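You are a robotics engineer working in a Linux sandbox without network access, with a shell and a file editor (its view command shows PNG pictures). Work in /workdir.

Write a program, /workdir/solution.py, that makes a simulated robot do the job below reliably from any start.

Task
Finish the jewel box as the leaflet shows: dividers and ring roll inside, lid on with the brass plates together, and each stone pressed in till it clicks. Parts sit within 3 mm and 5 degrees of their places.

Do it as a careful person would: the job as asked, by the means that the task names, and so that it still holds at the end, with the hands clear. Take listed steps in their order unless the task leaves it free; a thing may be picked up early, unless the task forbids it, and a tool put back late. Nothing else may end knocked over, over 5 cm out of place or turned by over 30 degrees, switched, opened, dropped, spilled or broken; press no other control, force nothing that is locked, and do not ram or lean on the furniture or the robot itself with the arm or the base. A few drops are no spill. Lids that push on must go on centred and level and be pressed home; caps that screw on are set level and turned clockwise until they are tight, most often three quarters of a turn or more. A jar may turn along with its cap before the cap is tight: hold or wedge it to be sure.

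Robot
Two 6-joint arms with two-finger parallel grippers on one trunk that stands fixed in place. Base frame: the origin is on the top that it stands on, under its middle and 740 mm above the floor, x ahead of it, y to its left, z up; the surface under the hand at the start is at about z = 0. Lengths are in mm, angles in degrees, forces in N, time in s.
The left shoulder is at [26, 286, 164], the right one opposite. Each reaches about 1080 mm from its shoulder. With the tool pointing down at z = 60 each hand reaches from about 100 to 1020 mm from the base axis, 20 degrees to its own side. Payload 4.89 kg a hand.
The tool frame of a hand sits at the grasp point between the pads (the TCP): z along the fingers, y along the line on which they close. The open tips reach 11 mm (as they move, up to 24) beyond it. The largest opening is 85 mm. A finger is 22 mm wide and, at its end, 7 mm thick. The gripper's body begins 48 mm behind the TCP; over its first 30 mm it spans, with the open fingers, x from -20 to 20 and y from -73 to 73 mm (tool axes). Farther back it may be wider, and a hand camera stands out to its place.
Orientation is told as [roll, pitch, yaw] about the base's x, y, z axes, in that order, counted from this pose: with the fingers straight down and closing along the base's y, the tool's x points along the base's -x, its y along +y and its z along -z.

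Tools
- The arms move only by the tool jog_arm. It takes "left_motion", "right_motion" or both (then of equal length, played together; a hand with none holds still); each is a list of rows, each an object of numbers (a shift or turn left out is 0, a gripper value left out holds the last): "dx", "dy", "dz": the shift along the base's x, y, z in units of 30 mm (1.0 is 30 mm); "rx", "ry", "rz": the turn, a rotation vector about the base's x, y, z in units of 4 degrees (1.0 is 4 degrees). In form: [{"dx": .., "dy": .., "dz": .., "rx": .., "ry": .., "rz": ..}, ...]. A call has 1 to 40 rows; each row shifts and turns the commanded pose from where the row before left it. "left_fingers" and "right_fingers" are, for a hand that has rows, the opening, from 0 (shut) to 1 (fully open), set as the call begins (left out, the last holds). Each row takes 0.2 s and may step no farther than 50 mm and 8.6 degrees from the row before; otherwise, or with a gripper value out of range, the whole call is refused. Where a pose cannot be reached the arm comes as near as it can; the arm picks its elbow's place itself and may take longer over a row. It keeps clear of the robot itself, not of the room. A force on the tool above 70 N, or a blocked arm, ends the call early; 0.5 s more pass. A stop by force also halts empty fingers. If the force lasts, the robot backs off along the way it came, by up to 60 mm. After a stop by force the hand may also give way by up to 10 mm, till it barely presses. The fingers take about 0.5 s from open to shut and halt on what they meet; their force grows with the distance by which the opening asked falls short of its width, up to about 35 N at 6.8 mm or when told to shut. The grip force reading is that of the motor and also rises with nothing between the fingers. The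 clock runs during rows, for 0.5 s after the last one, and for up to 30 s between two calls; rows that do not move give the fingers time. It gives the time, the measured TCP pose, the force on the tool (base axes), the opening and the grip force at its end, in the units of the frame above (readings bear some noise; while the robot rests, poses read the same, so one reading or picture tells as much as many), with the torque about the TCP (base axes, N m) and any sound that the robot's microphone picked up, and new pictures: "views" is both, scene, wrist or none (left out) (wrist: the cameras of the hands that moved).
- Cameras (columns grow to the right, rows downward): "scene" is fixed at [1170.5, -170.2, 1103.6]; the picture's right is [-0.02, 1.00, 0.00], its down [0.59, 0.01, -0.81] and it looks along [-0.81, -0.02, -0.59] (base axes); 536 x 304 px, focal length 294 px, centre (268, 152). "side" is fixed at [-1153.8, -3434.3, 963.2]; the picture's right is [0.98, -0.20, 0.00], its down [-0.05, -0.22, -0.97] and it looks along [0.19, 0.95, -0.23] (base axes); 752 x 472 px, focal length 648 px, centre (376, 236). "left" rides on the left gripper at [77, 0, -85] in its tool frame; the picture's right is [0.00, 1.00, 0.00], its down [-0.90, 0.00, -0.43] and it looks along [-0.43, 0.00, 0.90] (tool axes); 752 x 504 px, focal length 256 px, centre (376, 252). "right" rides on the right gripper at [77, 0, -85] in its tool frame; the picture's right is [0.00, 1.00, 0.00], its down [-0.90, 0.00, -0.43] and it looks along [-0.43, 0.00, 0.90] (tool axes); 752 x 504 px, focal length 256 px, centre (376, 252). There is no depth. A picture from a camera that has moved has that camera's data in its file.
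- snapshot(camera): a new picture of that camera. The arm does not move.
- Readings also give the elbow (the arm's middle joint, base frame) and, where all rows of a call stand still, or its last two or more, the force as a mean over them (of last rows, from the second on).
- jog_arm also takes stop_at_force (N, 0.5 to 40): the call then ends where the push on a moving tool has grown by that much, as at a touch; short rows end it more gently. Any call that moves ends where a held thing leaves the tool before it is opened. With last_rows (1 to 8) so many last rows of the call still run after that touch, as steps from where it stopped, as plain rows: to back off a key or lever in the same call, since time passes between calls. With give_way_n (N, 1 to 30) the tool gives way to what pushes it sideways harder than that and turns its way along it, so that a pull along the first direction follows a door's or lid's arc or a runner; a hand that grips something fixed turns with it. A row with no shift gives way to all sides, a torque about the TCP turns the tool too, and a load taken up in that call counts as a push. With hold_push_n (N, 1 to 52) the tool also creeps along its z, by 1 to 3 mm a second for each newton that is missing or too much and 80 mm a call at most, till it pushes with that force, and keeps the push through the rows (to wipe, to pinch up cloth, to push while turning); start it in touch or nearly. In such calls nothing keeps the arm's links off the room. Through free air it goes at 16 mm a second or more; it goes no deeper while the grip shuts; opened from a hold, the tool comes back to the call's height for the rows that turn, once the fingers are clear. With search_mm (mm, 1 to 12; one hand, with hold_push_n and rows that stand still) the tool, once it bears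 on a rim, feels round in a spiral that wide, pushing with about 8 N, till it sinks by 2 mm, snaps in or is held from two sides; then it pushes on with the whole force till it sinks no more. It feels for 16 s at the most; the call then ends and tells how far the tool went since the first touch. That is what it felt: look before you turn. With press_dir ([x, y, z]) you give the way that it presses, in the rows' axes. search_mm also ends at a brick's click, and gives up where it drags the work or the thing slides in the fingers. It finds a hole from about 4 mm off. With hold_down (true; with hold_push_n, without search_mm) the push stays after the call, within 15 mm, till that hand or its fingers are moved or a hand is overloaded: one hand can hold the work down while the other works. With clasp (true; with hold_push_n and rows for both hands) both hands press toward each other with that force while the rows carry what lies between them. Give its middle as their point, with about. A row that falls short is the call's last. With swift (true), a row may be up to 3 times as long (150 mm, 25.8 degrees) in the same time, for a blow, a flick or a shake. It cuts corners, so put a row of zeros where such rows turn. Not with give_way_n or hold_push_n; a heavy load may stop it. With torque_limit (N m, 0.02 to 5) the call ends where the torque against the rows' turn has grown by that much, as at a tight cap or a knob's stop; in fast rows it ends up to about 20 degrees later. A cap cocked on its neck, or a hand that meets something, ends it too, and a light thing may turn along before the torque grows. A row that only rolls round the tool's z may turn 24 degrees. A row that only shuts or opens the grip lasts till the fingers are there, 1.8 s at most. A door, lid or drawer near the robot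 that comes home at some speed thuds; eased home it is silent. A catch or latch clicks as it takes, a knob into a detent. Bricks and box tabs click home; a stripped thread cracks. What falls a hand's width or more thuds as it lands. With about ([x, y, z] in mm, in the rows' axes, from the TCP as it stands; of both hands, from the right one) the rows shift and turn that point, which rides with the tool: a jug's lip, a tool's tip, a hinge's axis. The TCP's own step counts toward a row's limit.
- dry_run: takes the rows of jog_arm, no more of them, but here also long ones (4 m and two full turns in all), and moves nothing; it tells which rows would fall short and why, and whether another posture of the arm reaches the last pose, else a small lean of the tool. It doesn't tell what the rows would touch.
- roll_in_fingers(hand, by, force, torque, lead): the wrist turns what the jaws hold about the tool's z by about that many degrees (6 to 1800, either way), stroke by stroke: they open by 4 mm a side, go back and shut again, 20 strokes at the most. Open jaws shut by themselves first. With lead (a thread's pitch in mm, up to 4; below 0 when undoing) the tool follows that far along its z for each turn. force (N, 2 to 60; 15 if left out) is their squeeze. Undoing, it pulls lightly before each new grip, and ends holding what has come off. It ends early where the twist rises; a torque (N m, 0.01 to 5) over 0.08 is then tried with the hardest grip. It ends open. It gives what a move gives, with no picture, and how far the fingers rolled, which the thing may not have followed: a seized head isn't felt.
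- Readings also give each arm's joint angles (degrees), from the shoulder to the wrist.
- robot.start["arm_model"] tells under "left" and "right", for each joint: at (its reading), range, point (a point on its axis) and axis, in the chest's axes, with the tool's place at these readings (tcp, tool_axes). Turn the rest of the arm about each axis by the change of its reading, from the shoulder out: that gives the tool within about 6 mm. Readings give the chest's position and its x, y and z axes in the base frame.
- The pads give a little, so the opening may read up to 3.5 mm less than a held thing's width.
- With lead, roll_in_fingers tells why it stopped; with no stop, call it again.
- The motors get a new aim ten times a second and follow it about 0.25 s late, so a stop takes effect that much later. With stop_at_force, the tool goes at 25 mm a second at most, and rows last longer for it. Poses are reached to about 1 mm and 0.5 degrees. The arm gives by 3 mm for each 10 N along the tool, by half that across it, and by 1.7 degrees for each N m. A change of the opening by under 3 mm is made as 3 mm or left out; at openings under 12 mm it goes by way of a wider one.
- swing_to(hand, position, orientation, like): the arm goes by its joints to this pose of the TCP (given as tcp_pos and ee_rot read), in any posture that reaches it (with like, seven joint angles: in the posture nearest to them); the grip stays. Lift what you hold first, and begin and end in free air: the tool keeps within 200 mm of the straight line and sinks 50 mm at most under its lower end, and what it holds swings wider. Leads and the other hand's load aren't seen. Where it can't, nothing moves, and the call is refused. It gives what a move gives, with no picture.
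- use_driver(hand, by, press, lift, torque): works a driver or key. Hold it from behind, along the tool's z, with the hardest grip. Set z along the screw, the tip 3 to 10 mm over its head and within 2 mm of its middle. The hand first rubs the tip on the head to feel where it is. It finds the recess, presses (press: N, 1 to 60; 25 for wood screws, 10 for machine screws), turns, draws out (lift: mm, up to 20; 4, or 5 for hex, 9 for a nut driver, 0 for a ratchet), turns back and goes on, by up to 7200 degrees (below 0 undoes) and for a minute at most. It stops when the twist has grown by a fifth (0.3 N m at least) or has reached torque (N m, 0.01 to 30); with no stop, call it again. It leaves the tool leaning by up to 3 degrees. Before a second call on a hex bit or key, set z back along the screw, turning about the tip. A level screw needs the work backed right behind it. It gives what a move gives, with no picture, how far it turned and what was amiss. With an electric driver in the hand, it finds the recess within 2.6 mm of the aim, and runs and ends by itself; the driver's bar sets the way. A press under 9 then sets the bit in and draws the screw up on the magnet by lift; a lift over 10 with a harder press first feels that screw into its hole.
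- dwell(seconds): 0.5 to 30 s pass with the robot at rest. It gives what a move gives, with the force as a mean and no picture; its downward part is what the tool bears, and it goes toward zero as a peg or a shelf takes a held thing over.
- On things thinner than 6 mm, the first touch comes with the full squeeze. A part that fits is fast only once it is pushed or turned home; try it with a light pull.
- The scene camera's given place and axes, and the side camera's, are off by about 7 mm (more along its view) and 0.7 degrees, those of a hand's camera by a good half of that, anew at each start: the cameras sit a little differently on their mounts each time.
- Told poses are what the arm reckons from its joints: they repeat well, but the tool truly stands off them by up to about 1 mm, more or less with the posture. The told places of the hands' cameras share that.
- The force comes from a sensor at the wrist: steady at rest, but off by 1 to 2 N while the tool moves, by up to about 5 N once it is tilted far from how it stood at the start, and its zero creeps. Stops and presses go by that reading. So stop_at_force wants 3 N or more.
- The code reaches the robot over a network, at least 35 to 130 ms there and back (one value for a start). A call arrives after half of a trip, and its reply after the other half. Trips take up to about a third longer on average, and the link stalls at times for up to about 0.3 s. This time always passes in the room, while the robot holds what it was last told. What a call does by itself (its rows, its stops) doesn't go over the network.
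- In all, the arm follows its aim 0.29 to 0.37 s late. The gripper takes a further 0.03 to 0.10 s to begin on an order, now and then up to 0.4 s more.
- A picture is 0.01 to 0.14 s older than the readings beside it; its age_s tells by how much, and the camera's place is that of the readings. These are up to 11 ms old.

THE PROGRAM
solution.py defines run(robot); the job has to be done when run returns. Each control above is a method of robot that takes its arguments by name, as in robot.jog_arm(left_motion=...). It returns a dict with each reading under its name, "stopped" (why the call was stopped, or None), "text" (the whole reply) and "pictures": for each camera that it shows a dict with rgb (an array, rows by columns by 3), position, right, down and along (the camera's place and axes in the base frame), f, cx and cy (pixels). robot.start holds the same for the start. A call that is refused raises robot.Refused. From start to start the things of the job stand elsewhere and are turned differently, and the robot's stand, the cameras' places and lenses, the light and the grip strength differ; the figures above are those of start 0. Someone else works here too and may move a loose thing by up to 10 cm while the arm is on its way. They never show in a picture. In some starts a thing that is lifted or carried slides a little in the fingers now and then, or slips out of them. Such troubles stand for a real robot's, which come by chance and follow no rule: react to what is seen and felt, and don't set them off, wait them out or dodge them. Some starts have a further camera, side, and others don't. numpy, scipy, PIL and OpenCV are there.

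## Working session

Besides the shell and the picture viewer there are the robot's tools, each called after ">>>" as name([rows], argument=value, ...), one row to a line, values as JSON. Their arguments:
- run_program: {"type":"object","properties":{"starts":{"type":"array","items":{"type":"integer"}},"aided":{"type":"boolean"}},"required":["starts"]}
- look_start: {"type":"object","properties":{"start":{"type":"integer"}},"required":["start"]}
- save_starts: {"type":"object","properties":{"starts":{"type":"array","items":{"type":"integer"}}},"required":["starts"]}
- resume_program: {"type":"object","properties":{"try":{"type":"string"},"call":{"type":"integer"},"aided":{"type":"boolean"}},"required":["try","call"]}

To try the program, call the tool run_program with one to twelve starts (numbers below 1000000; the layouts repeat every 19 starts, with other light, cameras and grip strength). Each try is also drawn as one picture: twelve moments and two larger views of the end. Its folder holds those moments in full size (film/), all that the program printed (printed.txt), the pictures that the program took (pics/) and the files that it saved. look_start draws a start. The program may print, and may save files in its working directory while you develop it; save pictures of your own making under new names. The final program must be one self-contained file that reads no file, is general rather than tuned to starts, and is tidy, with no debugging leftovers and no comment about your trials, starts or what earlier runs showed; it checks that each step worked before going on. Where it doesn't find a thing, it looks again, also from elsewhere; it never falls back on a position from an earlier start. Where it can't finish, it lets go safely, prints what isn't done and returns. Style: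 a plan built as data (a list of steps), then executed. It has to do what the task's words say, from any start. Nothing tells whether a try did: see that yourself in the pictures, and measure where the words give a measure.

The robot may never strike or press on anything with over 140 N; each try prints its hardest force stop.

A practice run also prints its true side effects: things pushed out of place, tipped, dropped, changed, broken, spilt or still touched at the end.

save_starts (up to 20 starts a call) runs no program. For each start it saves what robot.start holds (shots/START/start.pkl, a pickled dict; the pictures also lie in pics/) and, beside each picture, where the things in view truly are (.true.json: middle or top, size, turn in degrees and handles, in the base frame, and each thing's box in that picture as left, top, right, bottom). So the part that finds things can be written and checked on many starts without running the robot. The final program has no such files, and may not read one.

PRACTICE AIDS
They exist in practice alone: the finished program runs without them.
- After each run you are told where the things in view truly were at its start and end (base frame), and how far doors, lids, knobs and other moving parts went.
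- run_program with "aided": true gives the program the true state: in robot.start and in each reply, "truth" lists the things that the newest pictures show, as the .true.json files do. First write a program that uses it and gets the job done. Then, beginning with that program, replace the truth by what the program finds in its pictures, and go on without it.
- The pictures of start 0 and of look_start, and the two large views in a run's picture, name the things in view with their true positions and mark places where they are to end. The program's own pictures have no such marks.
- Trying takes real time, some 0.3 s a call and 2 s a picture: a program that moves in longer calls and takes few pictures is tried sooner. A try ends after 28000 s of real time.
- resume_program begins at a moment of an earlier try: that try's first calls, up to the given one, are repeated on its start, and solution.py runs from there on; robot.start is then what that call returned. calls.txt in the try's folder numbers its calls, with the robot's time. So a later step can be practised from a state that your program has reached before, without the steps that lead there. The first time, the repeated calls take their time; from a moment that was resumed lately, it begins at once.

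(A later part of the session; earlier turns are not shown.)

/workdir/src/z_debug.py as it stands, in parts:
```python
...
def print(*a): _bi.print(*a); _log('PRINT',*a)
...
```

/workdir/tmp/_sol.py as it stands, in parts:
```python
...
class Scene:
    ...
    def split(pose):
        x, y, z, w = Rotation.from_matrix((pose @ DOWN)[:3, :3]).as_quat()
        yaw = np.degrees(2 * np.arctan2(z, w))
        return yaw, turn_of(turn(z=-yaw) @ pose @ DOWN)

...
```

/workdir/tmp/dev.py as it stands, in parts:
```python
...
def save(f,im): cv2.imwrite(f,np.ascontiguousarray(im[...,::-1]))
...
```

>>> run_program(starts=[450,451,452,453,454,455])

```text
start 450: the program ran to its end; ended at 597 s after 372 calls; force stops 0; side effects: none; picture: runs/049_start450/film.png
truly, at the start (base frame, mm): jewel box middle [240.0, 153.0, 21.0], turned 81.0 degrees; short divider middle [314.0, 346.0, 17.0], turned -91.0 degrees; long divider middle [366.0, 344.0, 17.0], turned -91.0 degrees; ring roll middle [355.0, 111.0, 12.0], turned 93.0 degrees; jewel box lid middle [319.0, -146.0, 23.0], turned -87.0 degrees; oval stone middle [35.0, 99.0, 8.0], turned 131.0 degrees; oval stone middle [237.0, 20.0, 8.0], turned 106.0 degrees; leaflet middle [505.0, 106.0, 133.0], turned -88.0 degrees; divider rack middle [340.0, 345.0, 6.0], turned -91.0 degrees; warp roller middle [930.0, -455.0, 18.0], turned 90.0 degrees; roller rest middle [930.0, -485.0, 5.0], turned 90.0 degrees
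truly, at the end (base frame, mm): jewel box middle [239.0, 154.0, 21.0], turned 80.0 degrees; long divider middle [239.0, 154.0, 21.0], turned 80.0 degrees; ring roll middle [219.0, 184.0, 20.0], turned 81.0 degrees; jewel box lid middle [240.0, 154.0, 58.0], turned 80.0 degrees; oval stone middle [231.0, 100.0, 60.0], turned -101.0 degrees; oval stone middle [249.0, 208.0, 60.0], turned 80.0 degrees; round stone middle [213.0, 186.0, 60.0], turned 47.0 degrees; round stone middle [204.0, 133.0, 60.0], turned 79.0 degrees; leaflet middle [517.0, -740.0, 133.0], turned -90.0 degrees; candle cup middle [255.0, -740.0, 189.0], turned -90.0 degrees; drip pan middle [255.0, -740.0, 170.0], turned -90.0 degrees; purple cone bead middle [255.0, -740.0, 153.0], turned -90.0 degrees; scrap tray middle [315.0, -540.0, 11.0], turned -90.0 degrees; leaflet middle [721.0, -740.0, 133.0], turned 90.0 degrees; candlestick foot middle [255.0, -740.0, 88.0], turned -90.0 degrees; cracked bead middle [185.0, -580.0, 15.0], turned -90.0 degrees
lid: the fingers missed the lid
The box is finished.

start 451: the program ran to its end; ended at 564 s after 373 calls; force stops 0; side effects: none; picture: runs/049_start451/film.png
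truly, at the start (base frame, mm): jewel box middle [355.0, 75.0, 21.0], turned 76.0 degrees; short divider middle [365.0, 235.0, 17.0], turned -54.0 degrees; long divider middle [407.0, 265.0, 17.0], turned -54.0 degrees; ring roll middle [514.0, 279.0, 12.0], turned 14.0 degrees; jewel box lid middle [431.0, -140.0, 23.0], turned -91.0 degrees; oval stone middle [173.0, -351.0, 8.0], turned 163.0 degrees; oval stone middle [314.0, -82.0, 12.0], turned -46.0 degrees; square stone middle [243.0, -14.0, 7.0], turned 9.0 degrees; square stone middle [138.0, -171.0, 7.0], turned 41.0 degrees; leaflet middle [610.0, 20.0, 133.0], turned -90.0 degrees; divider rack middle [386.0, 250.0, 6.0], turned -54.0 degrees; scrap tray middle [415.0, -590.0, 11.0], turned -90.0 degrees; leaflet middle [617.0, -790.0, 133.0], turned -90.0 degrees
truly, at the end (base frame, mm): jewel box middle [355.0, 76.0, 21.0], turned 77.0 degrees; short divider middle [350.0, 55.0, 21.0], turned -13.0 degrees; long divider middle [355.0, 77.0, 21.0], turned 77.0 degrees; ring roll middle [336.0, 109.0, 20.0], turned 77.0 degrees; jewel box lid middle [355.0, 77.0, 58.0], turned 77.0 degrees; oval stone middle [342.0, 23.0, 60.0], turned -102.0 degrees; oval stone middle [367.0, 130.0, 60.0], turned 76.0 degrees; round stone middle [329.0, 110.0, 60.0], turned 176.0 degrees; round stone middle [317.0, 58.0, 60.0], turned 87.0 degrees; square stone middle [392.0, 96.0, 59.0], turned -13.0 degrees; square stone middle [380.0, 43.0, 59.0], turned 77.0 degrees
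lid: the fingers missed the lid
The box is finished.

start 452: the program ran to its end; ended at 456 s after 304 calls; force stops 0; side effects: none; picture: runs/049_start452/film.png
truly, at the start (base frame, mm): jewel box middle [237.0, 135.0, 21.0], turned -103.0 degrees; short divider middle [375.0, 270.0, 17.0], turned -55.0 degrees; long divider middle [418.0, 300.0, 17.0], turned -55.0 degrees; ring roll middle [222.0, 299.0, 12.0], turned -143.0 degrees; jewel box lid middle [174.0, -28.0, 23.0], turned -178.0 degrees; oval stone middle [475.0, 28.0, 8.0], turned 164.0 degrees; oval stone middle [350.0, -318.0, 8.0], turned 76.0 degrees; round stone middle [362.0, -15.0, 8.0], turned -70.0 degrees; square stone middle [408.0, -204.0, 7.0], turned 86.0 degrees; square stone middle [395.0, -165.0, 7.0], turned -148.0 degrees; leaflet middle [617.0, 30.0, 133.0], turned -90.0 degrees; divider rack middle [396.0, 285.0, 6.0], turned -55.0 degrees; stone board middle [273.0, -190.0, 3.0], turned -90.0 degrees
truly, at the end (base frame, mm): jewel box middle [239.0, 135.0, 21.0], turned -103.0 degrees; short divider middle [244.0, 157.0, 21.0], turned -13.0 degrees; long divider middle [239.0, 135.0, 21.0], turned -103.0 degrees; ring roll middle [257.0, 104.0, 20.0], turned -103.0 degrees; jewel box lid middle [239.0, 134.0, 58.0], turned -103.0 degrees; oval stone middle [227.0, 81.0, 60.0], turned 78.0 degrees; oval stone middle [251.0, 188.0, 60.0], turned 77.0 degrees; round stone middle [265.0, 101.0, 60.0], turned -59.0 degrees; round stone middle [277.0, 154.0, 60.0], turned 158.0 degrees; candle cup middle [355.0, -790.0, 189.0], turned -90.0 degrees; drip pan middle [355.0, -790.0, 170.0], turned -90.0 degrees; purple cone bead middle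 [355.0, -790.0, 153.0], turned -90.0 degrees; scrap tray middle [415.0, -590.0, 11.0], turned -90.0 degrees; leaflet middle [617.0, -790.0, 133.0], turned -90.0 degrees; cracked bead middle [285.0, -630.0, 15.0], turned -90.0 degrees; candlestick foot middle [355.0, -790.0, 88.0], turned -90.0 degrees
The box is finished.

start 453: the program ran to its end; ended at 604 s after 381 calls; force stops 0; side effects: none; picture: runs/049_start453/film.png
truly, at the start (base frame, mm): jewel box middle [247.0, 65.0, 21.0], turned -93.0 degrees; short divider middle [359.0, 161.0, 17.0], turned -81.0 degrees; long divider middle [411.0, 169.0, 17.0], turned -81.0 degrees; ring roll middle [87.0, 265.0, 12.0], turned -73.0 degrees; jewel box lid middle [380.0, -319.0, 23.0], turned 83.0 degrees; oval stone middle [86.0, -90.0, 8.0], turned -94.0 degrees; round stone middle [353.0, -83.0, 8.0], turned -53.0 degrees; round stone middle [393.0, 42.0, 8.0], turned -4.0 degrees; divider rack middle [385.0, 165.0, 6.0], turned -81.0 degrees; leaflet middle [565.0, -91.0, 133.0], turned -89.0 degrees
truly, at the end (base frame, mm): jewel box middle [247.0, 65.0, 21.0], turned -92.0 degrees; short divider middle [248.0, 87.0, 21.0], turned -2.0 degrees; long divider middle [247.0, 66.0, 21.0], turned -92.0 degrees; ring roll middle [271.0, 37.0, 20.0], turned 87.0 degrees; jewel box lid middle [247.0, 66.0, 58.0], turned -92.0 degrees; oval stone middle [249.0, 120.0, 60.0], turned 88.0 degrees; oval stone middle [245.0, 11.0, 60.0], turned -92.0 degrees; round stone middle [280.0, 91.0, 60.0], turned -29.0 degrees; round stone middle [278.0, 37.0, 60.0], turned 9.0 degrees; square stone middle [214.0, 40.0, 59.0], turned 178.0 degrees; square stone middle [216.0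, 94.0, 59.0], turned -2.0 degrees
oval: the oval stone slipped out of the fingers
The box is finished.

start 454: the program ran to its end; ended at 547 s after 355 calls; force stops 0; side effects: none; picture: runs/049_start454/film.png
truly, at the start (base frame, mm): jewel box middle [252.0, 30.0, 21.0], turned 133.0 degrees; short divider middle [392.0, 276.0, 17.0], turned -125.0 degrees; long divider middle [434.0, 246.0, 17.0], turned -125.0 degrees; ring roll middle [200.0, 311.0, 12.0], turned -20.0 degrees; jewel box lid middle [470.0, -305.0, 23.0], turned 120.0 degrees; oval stone middle [388.0, -164.0, 8.0], turned -110.0 degrees; round stone middle [439.0, 48.0, 8.0], turned 77.0 degrees; square stone middle [384.0, 71.0, 7.0], turned -179.0 degrees; square stone middle [416.0, -1.0, 7.0], turned 28.0 degrees; leaflet middle [610.0, 54.0, 133.0], turned -89.0 degrees; divider rack middle [413.0, 261.0, 6.0], turned -125.0 degrees; leaflet middle [617.0, -790.0, 133.0], turned -90.0 degrees; scrap tray middle [415.0, -590.0, 11.0], turned -90.0 degrees; leaflet middle [821.0, -790.0, 133.0], turned 90.0 degrees
truly, at the end (base frame, mm): jewel box middle [253.0, 29.0, 21.0], turned 133.0 degrees; short divider middle [268.0, 13.0, 21.0], turned -137.0 degrees; long divider middle [252.0, 29.0, 21.0], turned 133.0 degrees; ring roll middle [216.0, 32.0, 20.0], turned -47.0 degrees; jewel box lid middle [253.0, 29.0, 58.0], turned 132.0 degrees; oval stone middle [216.0, 70.0, 60.0], turned -48.0 degrees; oval stone middle [290.0, -11.0, 60.0], turned 133.0 degrees; round stone middle [211.0, 28.0, 60.0], turned 56.0 degrees; round stone middle [247.0, -12.0, 60.0], turned 135.0 degrees; square stone middle [258.0, 71.0, 59.0], turned 132.0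 degrees; square stone middle [295.0, 31.0, 59.0], turned 42.0 degrees
The box is finished.

start 455: the program ran to its end; ended at 614 s after 392 calls; force stops 0; side effects: none; picture: runs/049_start455/film.png
truly, at the start (base frame, mm): jewel box middle [334.0, -52.0, 21.0], turned 89.0 degrees; short divider middle [365.0, 139.0, 17.0], turned -74.0 degrees; long divider middle [415.0, 153.0, 17.0], turned -74.0 degrees; ring roll middle [106.0, -88.0, 12.0], turned 65.0 degrees; jewel box lid middle [423.0, -348.0, 23.0], turned -82.0 degrees; oval stone middle [286.0, 115.0, 8.0], turned 173.0 degrees; round stone middle [377.0, -180.0, 8.0], turned -114.0 degrees; square stone middle [174.0, -317.0, 13.0], turned 108.0 degrees; leaflet middle [610.0, -79.0, 133.0], turned -89.0 degrees; divider rack middle [390.0, 146.0, 6.0], turned -74.0 degrees; scrap tray middle [415.0, -690.0, 11.0], turned -90.0 degrees; cracked bead middle [285.0, -730.0, 15.0], turned -90.0 degrees; candle cup middle [355.0, -890.0, 189.0], turned -90.0 degrees; leaflet middle [617.0, -890.0, 133.0], turned -90.0 degrees; drip pan middle [355.0, -890.0, 170.0], turned -90.0 degrees
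truly, at the end (base frame, mm): jewel box middle [334.0, -51.0, 21.0], turned 89.0 degrees; short divider middle [334.0, -73.0, 21.0], turned -1.0 degrees; long divider middle [335.0, -52.0, 21.0], turned 89.0 degrees; jewel box lid middle [335.0, -51.0, 58.0], turned 89.0 degrees; oval stone middle [336.0, 4.0, 60.0], turned 88.0 degrees; oval stone middle [334.0, -106.0, 60.0], turned 88.0 degrees; round stone middle [304.0, -24.0, 60.0], turned 12.0 degrees; round stone middle [303.0, -78.0, 60.0], turned -100.0 degrees; square stone middle [367.0, -79.0, 59.0], turned 179.0 degrees; square stone middle [368.0, -25.0, 59.0], turned 179.0 degrees
long divider: the long divider has slid in the fingers
round: the fingers missed the round stone
The box is finished.
```

```bash
cd /workdir; cmp solution.py tmp/sol_049.py && echo same; ls runs | tail -8; cat tmp/chk.py; python tmp/chk.py - <<'EOF'
450 : jewel box middle [239.0, 154.0, 21.0], turned 80.0 degrees; long divider middle [239.0, 154.0, 21.0], turned 80.0 degrees; ring roll middle [219.0, 184.0, 20.0], turned 81.0 degrees; jewel box lid middle [240.0, 154.0, 58.0], turned 80.0 degrees; oval stone middle [231.0, 100.0, 60.0], turned -101.0 degrees; oval stone middle [249.0, 208.0, 60.0], turned 80.0 degrees; round stone middle [213.0, 186.0, 60.0], turned 47.0 degrees; round stone middle [204.0, 133.0, 60.0], turned 79.0 degrees
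451 : jewel box middle [355.0, 76.0, 21.0], turned 77.0 degrees; short divider middle [350.0, 55.0, 21.0], turned -13.0 degrees; long divider middle [355.0, 77.0, 21.0], turned 77.0 degrees; ring roll middle [336.0, 109.0, 20.0], turned 77.0 degrees; jewel box lid middle [355.0, 77.0, 58.0], turned 77.0 degrees; oval stone middle [342.0, 23.0, 60.0], turned -102.0 degrees; oval stone middle [367.0, 130.0, 60.0], turned 76.0 degrees; round stone middle [329.0, 110.0, 60.0], turned 176.0 degrees; round stone middle [317.0, 58.0, 60.0], turned 87.0 degrees; square stone middle [392.0, 96.0, 59.0], turned -13.0 degrees; square stone middle [380.0, 43.0, 59.0], turned 77.0 degrees
452 : jewel box middle [239.0, 135.0, 21.0], turned -103.0 degrees; short divider middle [244.0, 157.0, 21.0], turned -13.0 degrees; long divider middle [239.0, 135.0, 21.0], turned -103.0 degrees; ring roll middle [257.0, 104.0, 20.0], turned -103.0 degrees; jewel box lid middle [239.0, 134.0, 58.0], turned -103.0 degrees; oval stone middle [227.0, 81.0, 60.0], turned 78.0 degrees; oval stone middle [251.0, 188.0, 60.0], turned 77.0 degrees; round stone middle [265.0, 101.0, 60.0], turned -59.0 degrees; round stone middle [277.0, 154.0, 60.0], turned 158.0 degrees
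453 : jewel box middle [247.0, 65.0, 21.0], turned -92.0 degrees; short divider middle [248.0, 87.0, 21.0], turned -2.0 degrees; long divider middle [247.0, 66.0, 21.0], turned -92.0 degrees; ring roll middle [271.0, 37.0, 20.0], turned 87.0 degrees; jewel box lid middle [247.0, 66.0, 58.0], turned -92.0 degrees; oval stone middle [249.0, 120.0, 60.0], turned 88.0 degrees; oval stone middle [245.0, 11.0, 60.0], turned -92.0 degrees; round stone middle [280.0, 91.0, 60.0], turned -29.0 degrees; round stone middle [278.0, 37.0, 60.0], turned 9.0 degrees; square stone middle [214.0, 40.0, 59.0], turned 178.0 degrees; square stone middle [216.0, 94.0, 59.0], turned -2.0 degrees
454 : jewel box middle [253.0, 29.0, 21.0], turned 133.0 degrees; short divider middle [268.0, 13.0, 21.0], turned -137.0 degrees; long divider middle [252.0, 29.0, 21.0], turned 133.0 degrees; ring roll middle [216.0, 32.0, 20.0], turned -47.0 degrees; jewel box lid middle [253.0, 29.0, 58.0], turned 132.0 degrees; oval stone middle [216.0, 70.0, 60.0], turned -48.0 degrees; oval stone middle [290.0, -11.0, 60.0], turned 133.0 degrees; round stone middle [211.0, 28.0, 60.0], turned 56.0 degrees; round stone middle [247.0, -12.0, 60.0], turned 135.0 degrees; square stone middle [258.0, 71.0, 59.0], turned 132.0 degrees; square stone middle [295.0, 31.0, 59.0], turned 42.0 degrees
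455 : jewel box middle [334.0, -51.0, 21.0], turned 89.0 degrees; short divider middle [334.0, -73.0, 21.0], turned -1.0 degrees; long divider middle [335.0, -52.0, 21.0], turned 89.0 degrees; jewel box lid middle [335.0, -51.0, 58.0], turned 89.0 degrees; oval stone middle [336.0, 4.0, 60.0], turned 88.0 degrees; oval stone middle [334.0, -106.0, 60.0], turned 88.0 degrees; round stone middle [304.0, -24.0, 60.0], turned 12.0 degrees; round stone middle [303.0, -78.0, 60.0], turned -100.0 degrees; square stone middle [367.0, -79.0, 59.0], turned 179.0 degrees; square stone middle [368.0, -25.0, 59.0], turned 179.0 degrees
EOF
```

```text
same
048_start439
049_start450
049_start451
049_start452
049_start453
049_start454
049_start455
x026_start301
"""chk.py RUN : worst offsets from the truth of an aided run;  chk.py - : the same from pasted 'truly, at the end' lines"""
import sys,re,glob,pickle,numpy as np
SEAT={'short divider':([(-22,0)],90,180,21),'long divider':([(0,0)],0,360,21),'ring roll':([(26.5,25)],0,180,20),'jewel box lid':([(0,0)],0,360,58),
'oval stone':([(55,0),(-55,0)],0,180,60),'round stone':([(27,32),(-27,32)],0,1,60),'square stone':([(27,-32),(-27,-32)],0,90,59)}
def off(t,b):
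    seats,yaw,sym,z=SEAT[t['name']]; a=np.radians(b['yaw']); d=np.subtract(t['centre'],b['centre'])[:2]; l=np.array([d@[np.cos(a),np.sin(a)],d@[-np.sin(a),np.cos(a)]])
    return min(np.hypot(np.linalg.norm(l-s),t['centre'][2]-z) for s in seats),abs((t['yaw']-b['yaw']-yaw+sym/2)%sym-sym/2)*(sym>1)
def show(tag,res): print(tag,' '.join(f"{k.split()[0] if 'lid' not in k else 'lid'}:"+'/'.join(f"{d:.1f},{a:.0f}"+'!'*int(d>3 or a>5) for d,a in v) for k,v in res.items()))
def table(tr):
    b=[t for t in tr if t['name']=='jewel box']; res={}
    for t in tr:
        if b and t['name'] in SEAT: res.setdefault(t['name'],[]).append(off(t,b[0]))
    return res
if sys.argv[1]=='-':
    for l in sys.stdin:
        tr=[dict(name=n.strip(),centre=eval(c),yaw=float(y)) for n,c,y in re.findall(r'([a-z ]+) middle (\[.*?\]), turned (\S+)',l)]
        if tr: show(l.split()[0],table(tr))
else:
    for d in sorted(glob.glob(f'/workdir/runs/{sys.argv[1]}_start*')):
        res={}
        for n,kw,r in pickle.load(open(d+'/rec.pkl','rb'))[1]:
            if isinstance(r,dict) and r.get('truth') and 'no' in r: res.update(table(r['truth']))
        show(d[-8:],{k:[x for x in res.get(k,[]) if x[0]<15] for k in SEAT})
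450 long:0.0,0 ring:0.4,1 lid:1.0,0 oval:1.6,1/0.5,0 round:0.8,0/1.2,0
451 short:0.4,0 long:1.0,0 ring:1.7,0 lid:1.0,0 oval:0.9,1/0.6,1 round:1.0,0/1.3,0 square:0.9,0/0.5,0
452 short:0.6,0 long:0.0,0 ring:0.6,0 lid:1.0,0 oval:0.6,1/0.7,0 round:1.0,0/0.8,0
453 short:0.2,0 long:1.0,0 ring:0.6,1 lid:1.0,0 oval:0.1,0/1.0,0 round:0.2,0/0.1,0 square:0.9,0/0.9,0
454 short:0.1,0 long:1.0,0 ring:0.9,0 lid:0.0,1 oval:0.9,1/0.6,0 round:1.1,0/1.2,0 square:0.4,1/0.2,1
455 short:0.4,0 long:1.4,0 lid:1.0,0 oval:1.0,1/1.0,1 round:1.6,0/1.6,0 square:1.5,0/1.6,0
```

View /workdir/runs/049_start450/film.png

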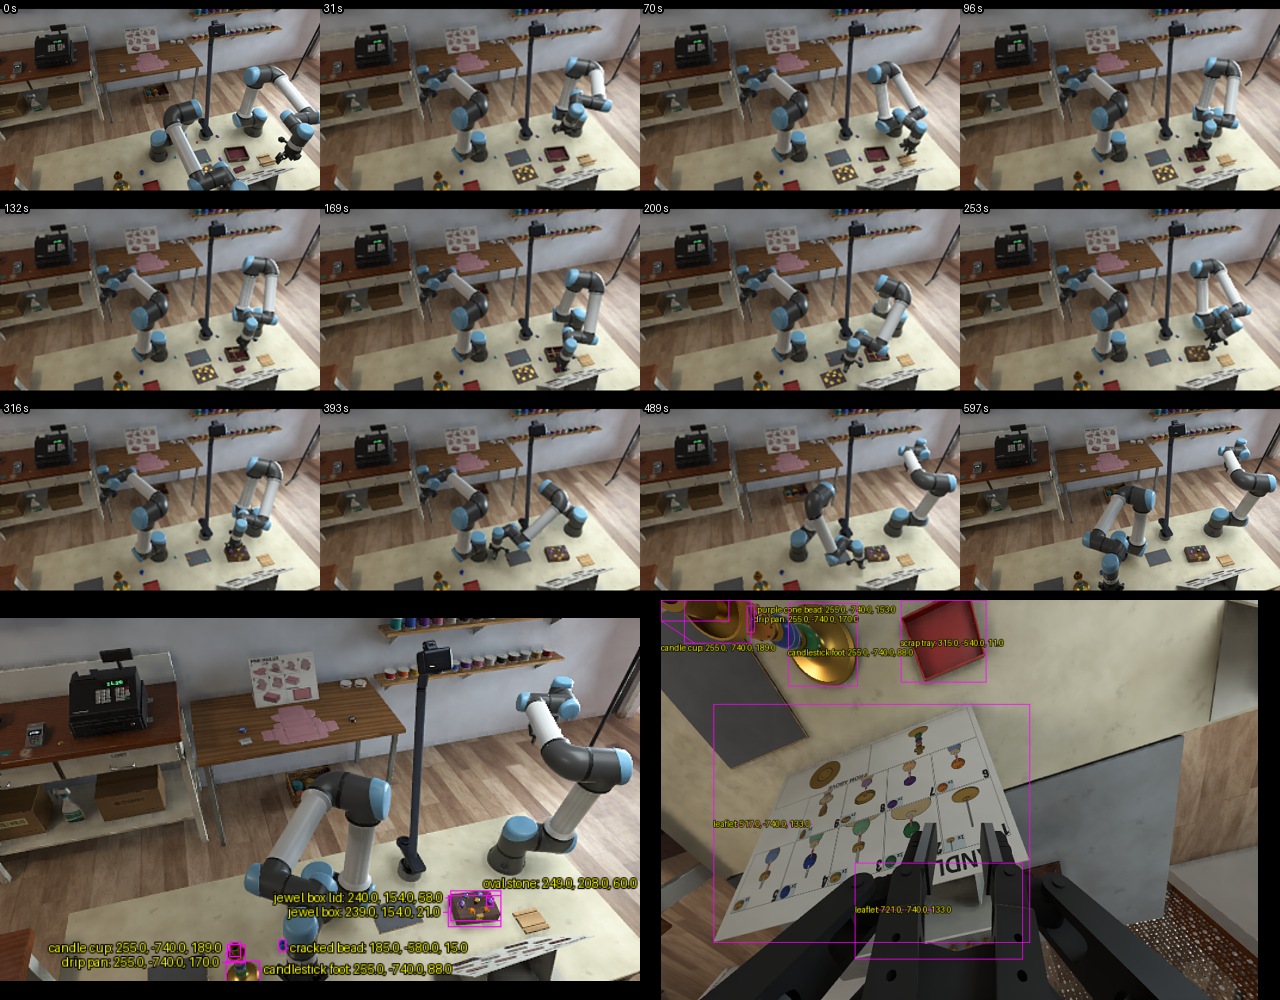

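View /workdir/runs/049_start452/film.png

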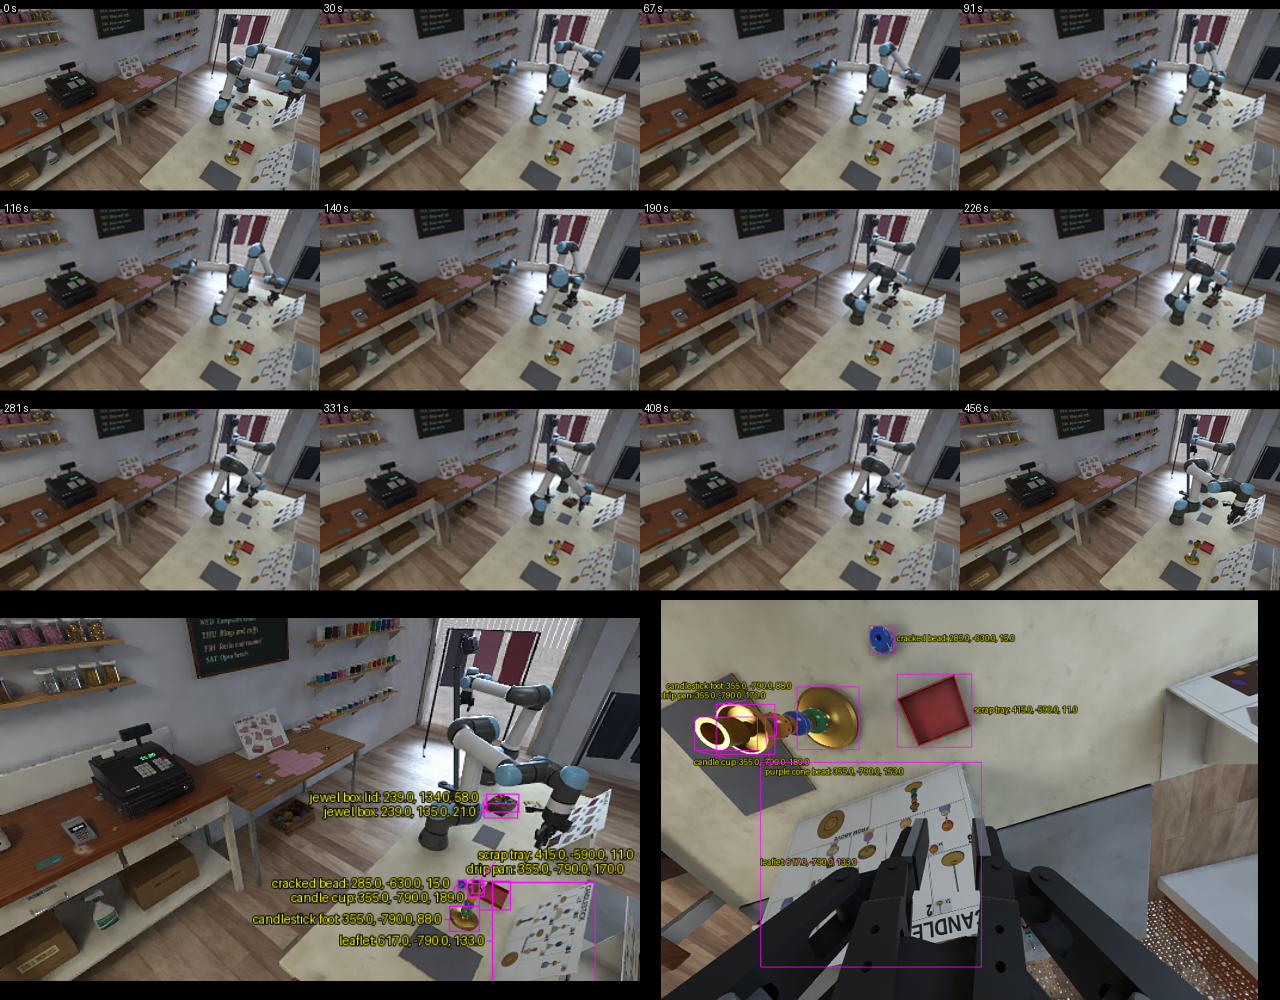

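```bash
cd /workdir; for s in 450 452 455; do ls runs/049_start$s | tr '\n' ' '; echo; ls runs/049_start$s/pics | grep png | tr '\n' ' '; echo; tail -22 runs/049_start$s/calls.txt | cut -c1-200; done; cat tmp/mont2.py
```

```text
calls.txt film film.png pics printed.txt solution.py 
000_left.png 000_right.png 000_scene.png 000_side.png 007_left.png 011_left.png 014_left.png 018_left.png 022_left.png 026_left.png 030_left.png 033_left.png 037_left.png 042_left.png 050_left.png 060_left.png 063_left.png 067_left.png 072_left.png 083_left.png 094_left.png 098_left.png 101_left.png 105_left.png 118_left.png 126_left.png 129_left.png 134_left.png 143_left.png 146_left.png 150_left.png 157_left.png 175_left.png 179_left.png 182_left.png 185_left.png 190_left.png 196_left.png 205_left.png 208_left.png 213_left.png 221_left.png 230_left.png 233_left.png 237_left.png 241_left.png 256_left.png 269_left.png 272_left.png 276_left.png 287_left.png 305_right.png 308_right.png 311_right.png 314_right.png 317_right.png 321_right.png 327_right.png 341_right.png 344_right.png 348_right.png 362_right.png 370_right.png 373_right.png 377_right.png 389_right.png 392_right.png 396_right.png 405_right.png 
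351 562.0 s snapshot
352 562.7 s dry_run
353 562.9 s dry_run
354 564.6 s jog_arm
355 564.7 s snapshot
356 566.3 s jog_arm
357 567.6 s jog_arm
358 570.1 s jog_arm
359 571.7 s jog_arm
360 573.0 s jog_arm
361 573.2 s dry_run
362 577.5 s jog_arm
363 577.7 s snapshot
364 580.4 s jog_arm
365 581.8 s jog_arm
366 583.1 s jog_arm
367 585.3 s jog_arm
368 587.6 s jog_arm
369 589.1 s jog_arm
370 590.7 s jog_arm
371 590.8 s dry_run
372 596.5 s jog_arm
calls.txt film film.png pics printed.txt solution.py 
000_left.png 000_right.png 000_scene.png 000_side.png 007_left.png 011_left.png 014_left.png 017_left.png 021_left.png 025_left.png 029_left.png 032_left.png 036_left.png 041_left.png 048_left.png 063_left.png 066_left.png 070_left.png 075_left.png 087_left.png 101_left.png 111_right.png 114_right.png 117_right.png 121_right.png 124_right.png 127_right.png 132_right.png 138_right.png 146_right.png 149_right.png 154_right.png 162_right.png 176_right.png 179_right.png 183_right.png 186_right.png 190_right.png 199_right.png 208_right.png 211_right.png 215_right.png 225_right.png 237_right.png 240_right.png 245_right.png 256_right.png 268_right.png 271_right.png 275_right.png 282_right.png 291_right.png 294_right.png 298_right.png 304_right.png 316_right.png 319_right.png 323_right.png 331_right.png 
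283 423.4 s jog_arm
284 423.4 s snapshot
285 424.1 s dry_run
286 424.2 s dry_run
287 426.6 s jog_arm
288 426.7 s snapshot
289 428.1 s jog_arm
290 430.5 s jog_arm
291 432.0 s jog_arm
292 433.2 s jog_arm
293 433.3 s dry_run
294 438.2 s jog_arm
295 438.2 s snapshot
296 440.0 s jog_arm
297 441.3 s jog_arm
298 442.5 s jog_arm
299 444.8 s jog_arm
300 446.9 s jog_arm
301 448.3 s jog_arm
302 449.8 s jog_arm
303 449.8 s dry_run
304 455.7 s jog_arm
calls.txt film film.png pics printed.txt solution.py 
000_left.png 000_right.png 000_scene.png 000_side.png 007_left.png 011_left.png 014_left.png 018_left.png 022_left.png 026_left.png 029_left.png 033_left.png 037_left.png 042_left.png 049_left.png 062_left.png 065_left.png 069_left.png 073_left.png 085_left.png 094_left.png 098_left.png 101_left.png 106_left.png 113_left.png 121_left.png 131_right.png 134_right.png 137_right.png 141_right.png 144_right.png 147_right.png 152_right.png 167_right.png 178_right.png 181_right.png 186_right.png 197_right.png 209_right.png 212_right.png 215_right.png 218_right.png 222_right.png 233_right.png 244_right.png 247_right.png 252_right.png 268_right.png 271_right.png 275_right.png 290_right.png 302_right.png 305_right.png 309_right.png 320_right.png 323_right.png 326_right.png 330_right.png 337_right.png 348_right.png 351_right.png 356_right.png 370_right.png 379_right.png 382_right.png 386_right.png 394_right.png 410_left.png 413_left.png 417_left.png 424_left.png 
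371 578.8 s snapshot
372 579.4 s dry_run
373 579.5 s dry_run
374 583.5 s jog_arm
375 583.5 s snapshot
376 585.1 s jog_arm
377 587.6 s jog_arm
378 589.4 s jog_arm
379 590.7 s jog_arm
380 590.9 s dry_run
381 594.8 s jog_arm
382 594.9 s snapshot
383 596.8 s jog_arm
384 598.1 s jog_arm
385 599.5 s jog_arm
386 600.8 s jog_arm
387 603.1 s jog_arm
388 605.3 s jog_arm
389 606.9 s jog_arm
390 608.4 s jog_arm
391 608.5 s dry_run
392 613.8 s jog_arm
"""mont2.py RUNDIR OUT N N N ... : montage of the program's pictures"""
import sys,glob
from PIL import Image,ImageDraw
d,out,*ns=sys.argv[1:]; fs=[glob.glob(f'{d}/pics/{int(n):03d}_*.png')[0] for n in ns]; c=3 if len(fs)>4 else 2; w=1500//c; h=w*504//752
W=Image.new('RGB',(c*w,-(-len(fs)//c)*h))
for i,f in enumerate(fs):
    im=Image.open(f).convert('RGB').resize((w,h)); ImageDraw.Draw(im).text((3,3),f.split('/')[-1],fill='red'); W.paste(im,(i%c*w,i//c*h))
W.save(out)
```

```bash
cd /workdir; cat > tmp/mont3.py <<'EOF'
"""mont3.py OUT RUNDIR:N ... : montage of pictures from several runs"""
import sys,glob
from PIL import Image,ImageDraw
out,*items=sys.argv[1:]
c=3 if len(items)>4 else 2; w=1500//c; h=w*504//752
W=Image.new('RGB',(c*w,-(-len(items)//c)*h))
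for i,it in enumerate(items):
    d,n=it.split(':'); f=glob.glob(f'/workdir/runs/{d}/pics/{int(n):03d}_*.png')[0]
    im=Image.open(f).convert('RGB').resize((w,h)); ImageDraw.Draw(im).text((3,3),it,fill='red'); W.paste(im,(i%c*w,i//c*h))
W.save(out)
EOF
python tmp/mont3.py tmp/m049.png 049_start450:157 049_start450:405 049_start452:331 049_start455:121 049_start455:167 049_start455:424
```

```text
(no output)
```

View /workdir/tmp/m049.png

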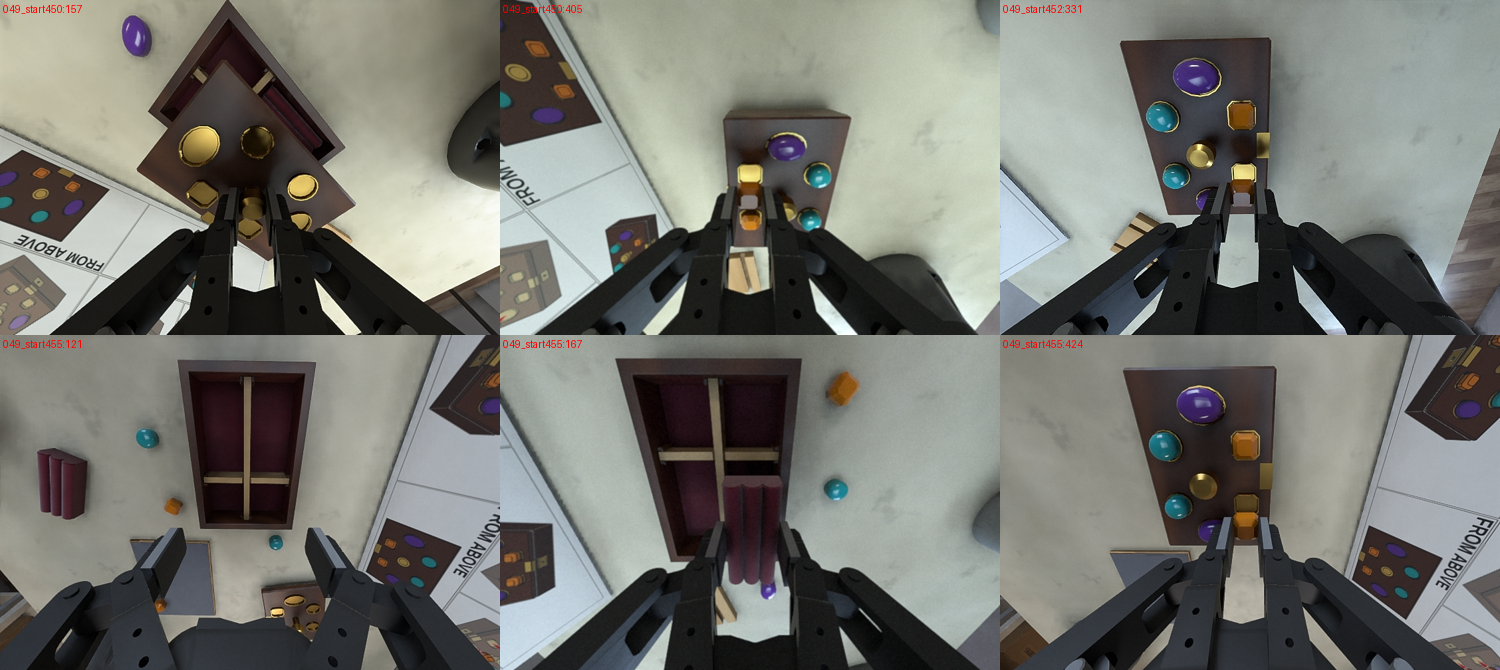

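```bash
cd /workdir; ls runs/049_start450/film runs/049_start452/film; python tmp/mont3.py tmp/m049b.png 049_start455:178 049_start450:118 049_start450:063 049_start450:094; python - <<'EOF'
from PIL import Image
import glob
for s in (450,452):
    for f in sorted(glob.glob(f'/workdir/runs/049_start{s}/film/*.png'))[-3:]:
        print(f, Image.open(f).size)
EOF
```

```text
runs/049_start450/film:
00_0s.png
01_31s.png
02_70s.png
03_96s.png
04_132s.png
05_169s.png
06_200s.png
07_253s.png
08_316s.png
09_393s.png
10_489s.png
11_597s.png

runs/049_start452/film:
00_0s.png
01_30s.png
02_67s.png
03_91s.png
04_116s.png
05_140s.png
06_190s.png
07_226s.png
08_281s.png
09_331s.png
10_408s.png
11_456s.png
/workdir/runs/049_start450/film/09_393s.png (640, 400)
/workdir/runs/049_start450/film/10_489s.png (640, 400)
/workdir/runs/049_start450/film/11_597s.png (640, 400)
/workdir/runs/049_start452/film/09_331s.png (640, 400)
/workdir/runs/049_start452/film/10_408s.png (640, 400)
/workdir/runs/049_start452/film/11_456s.png (640, 400)
```

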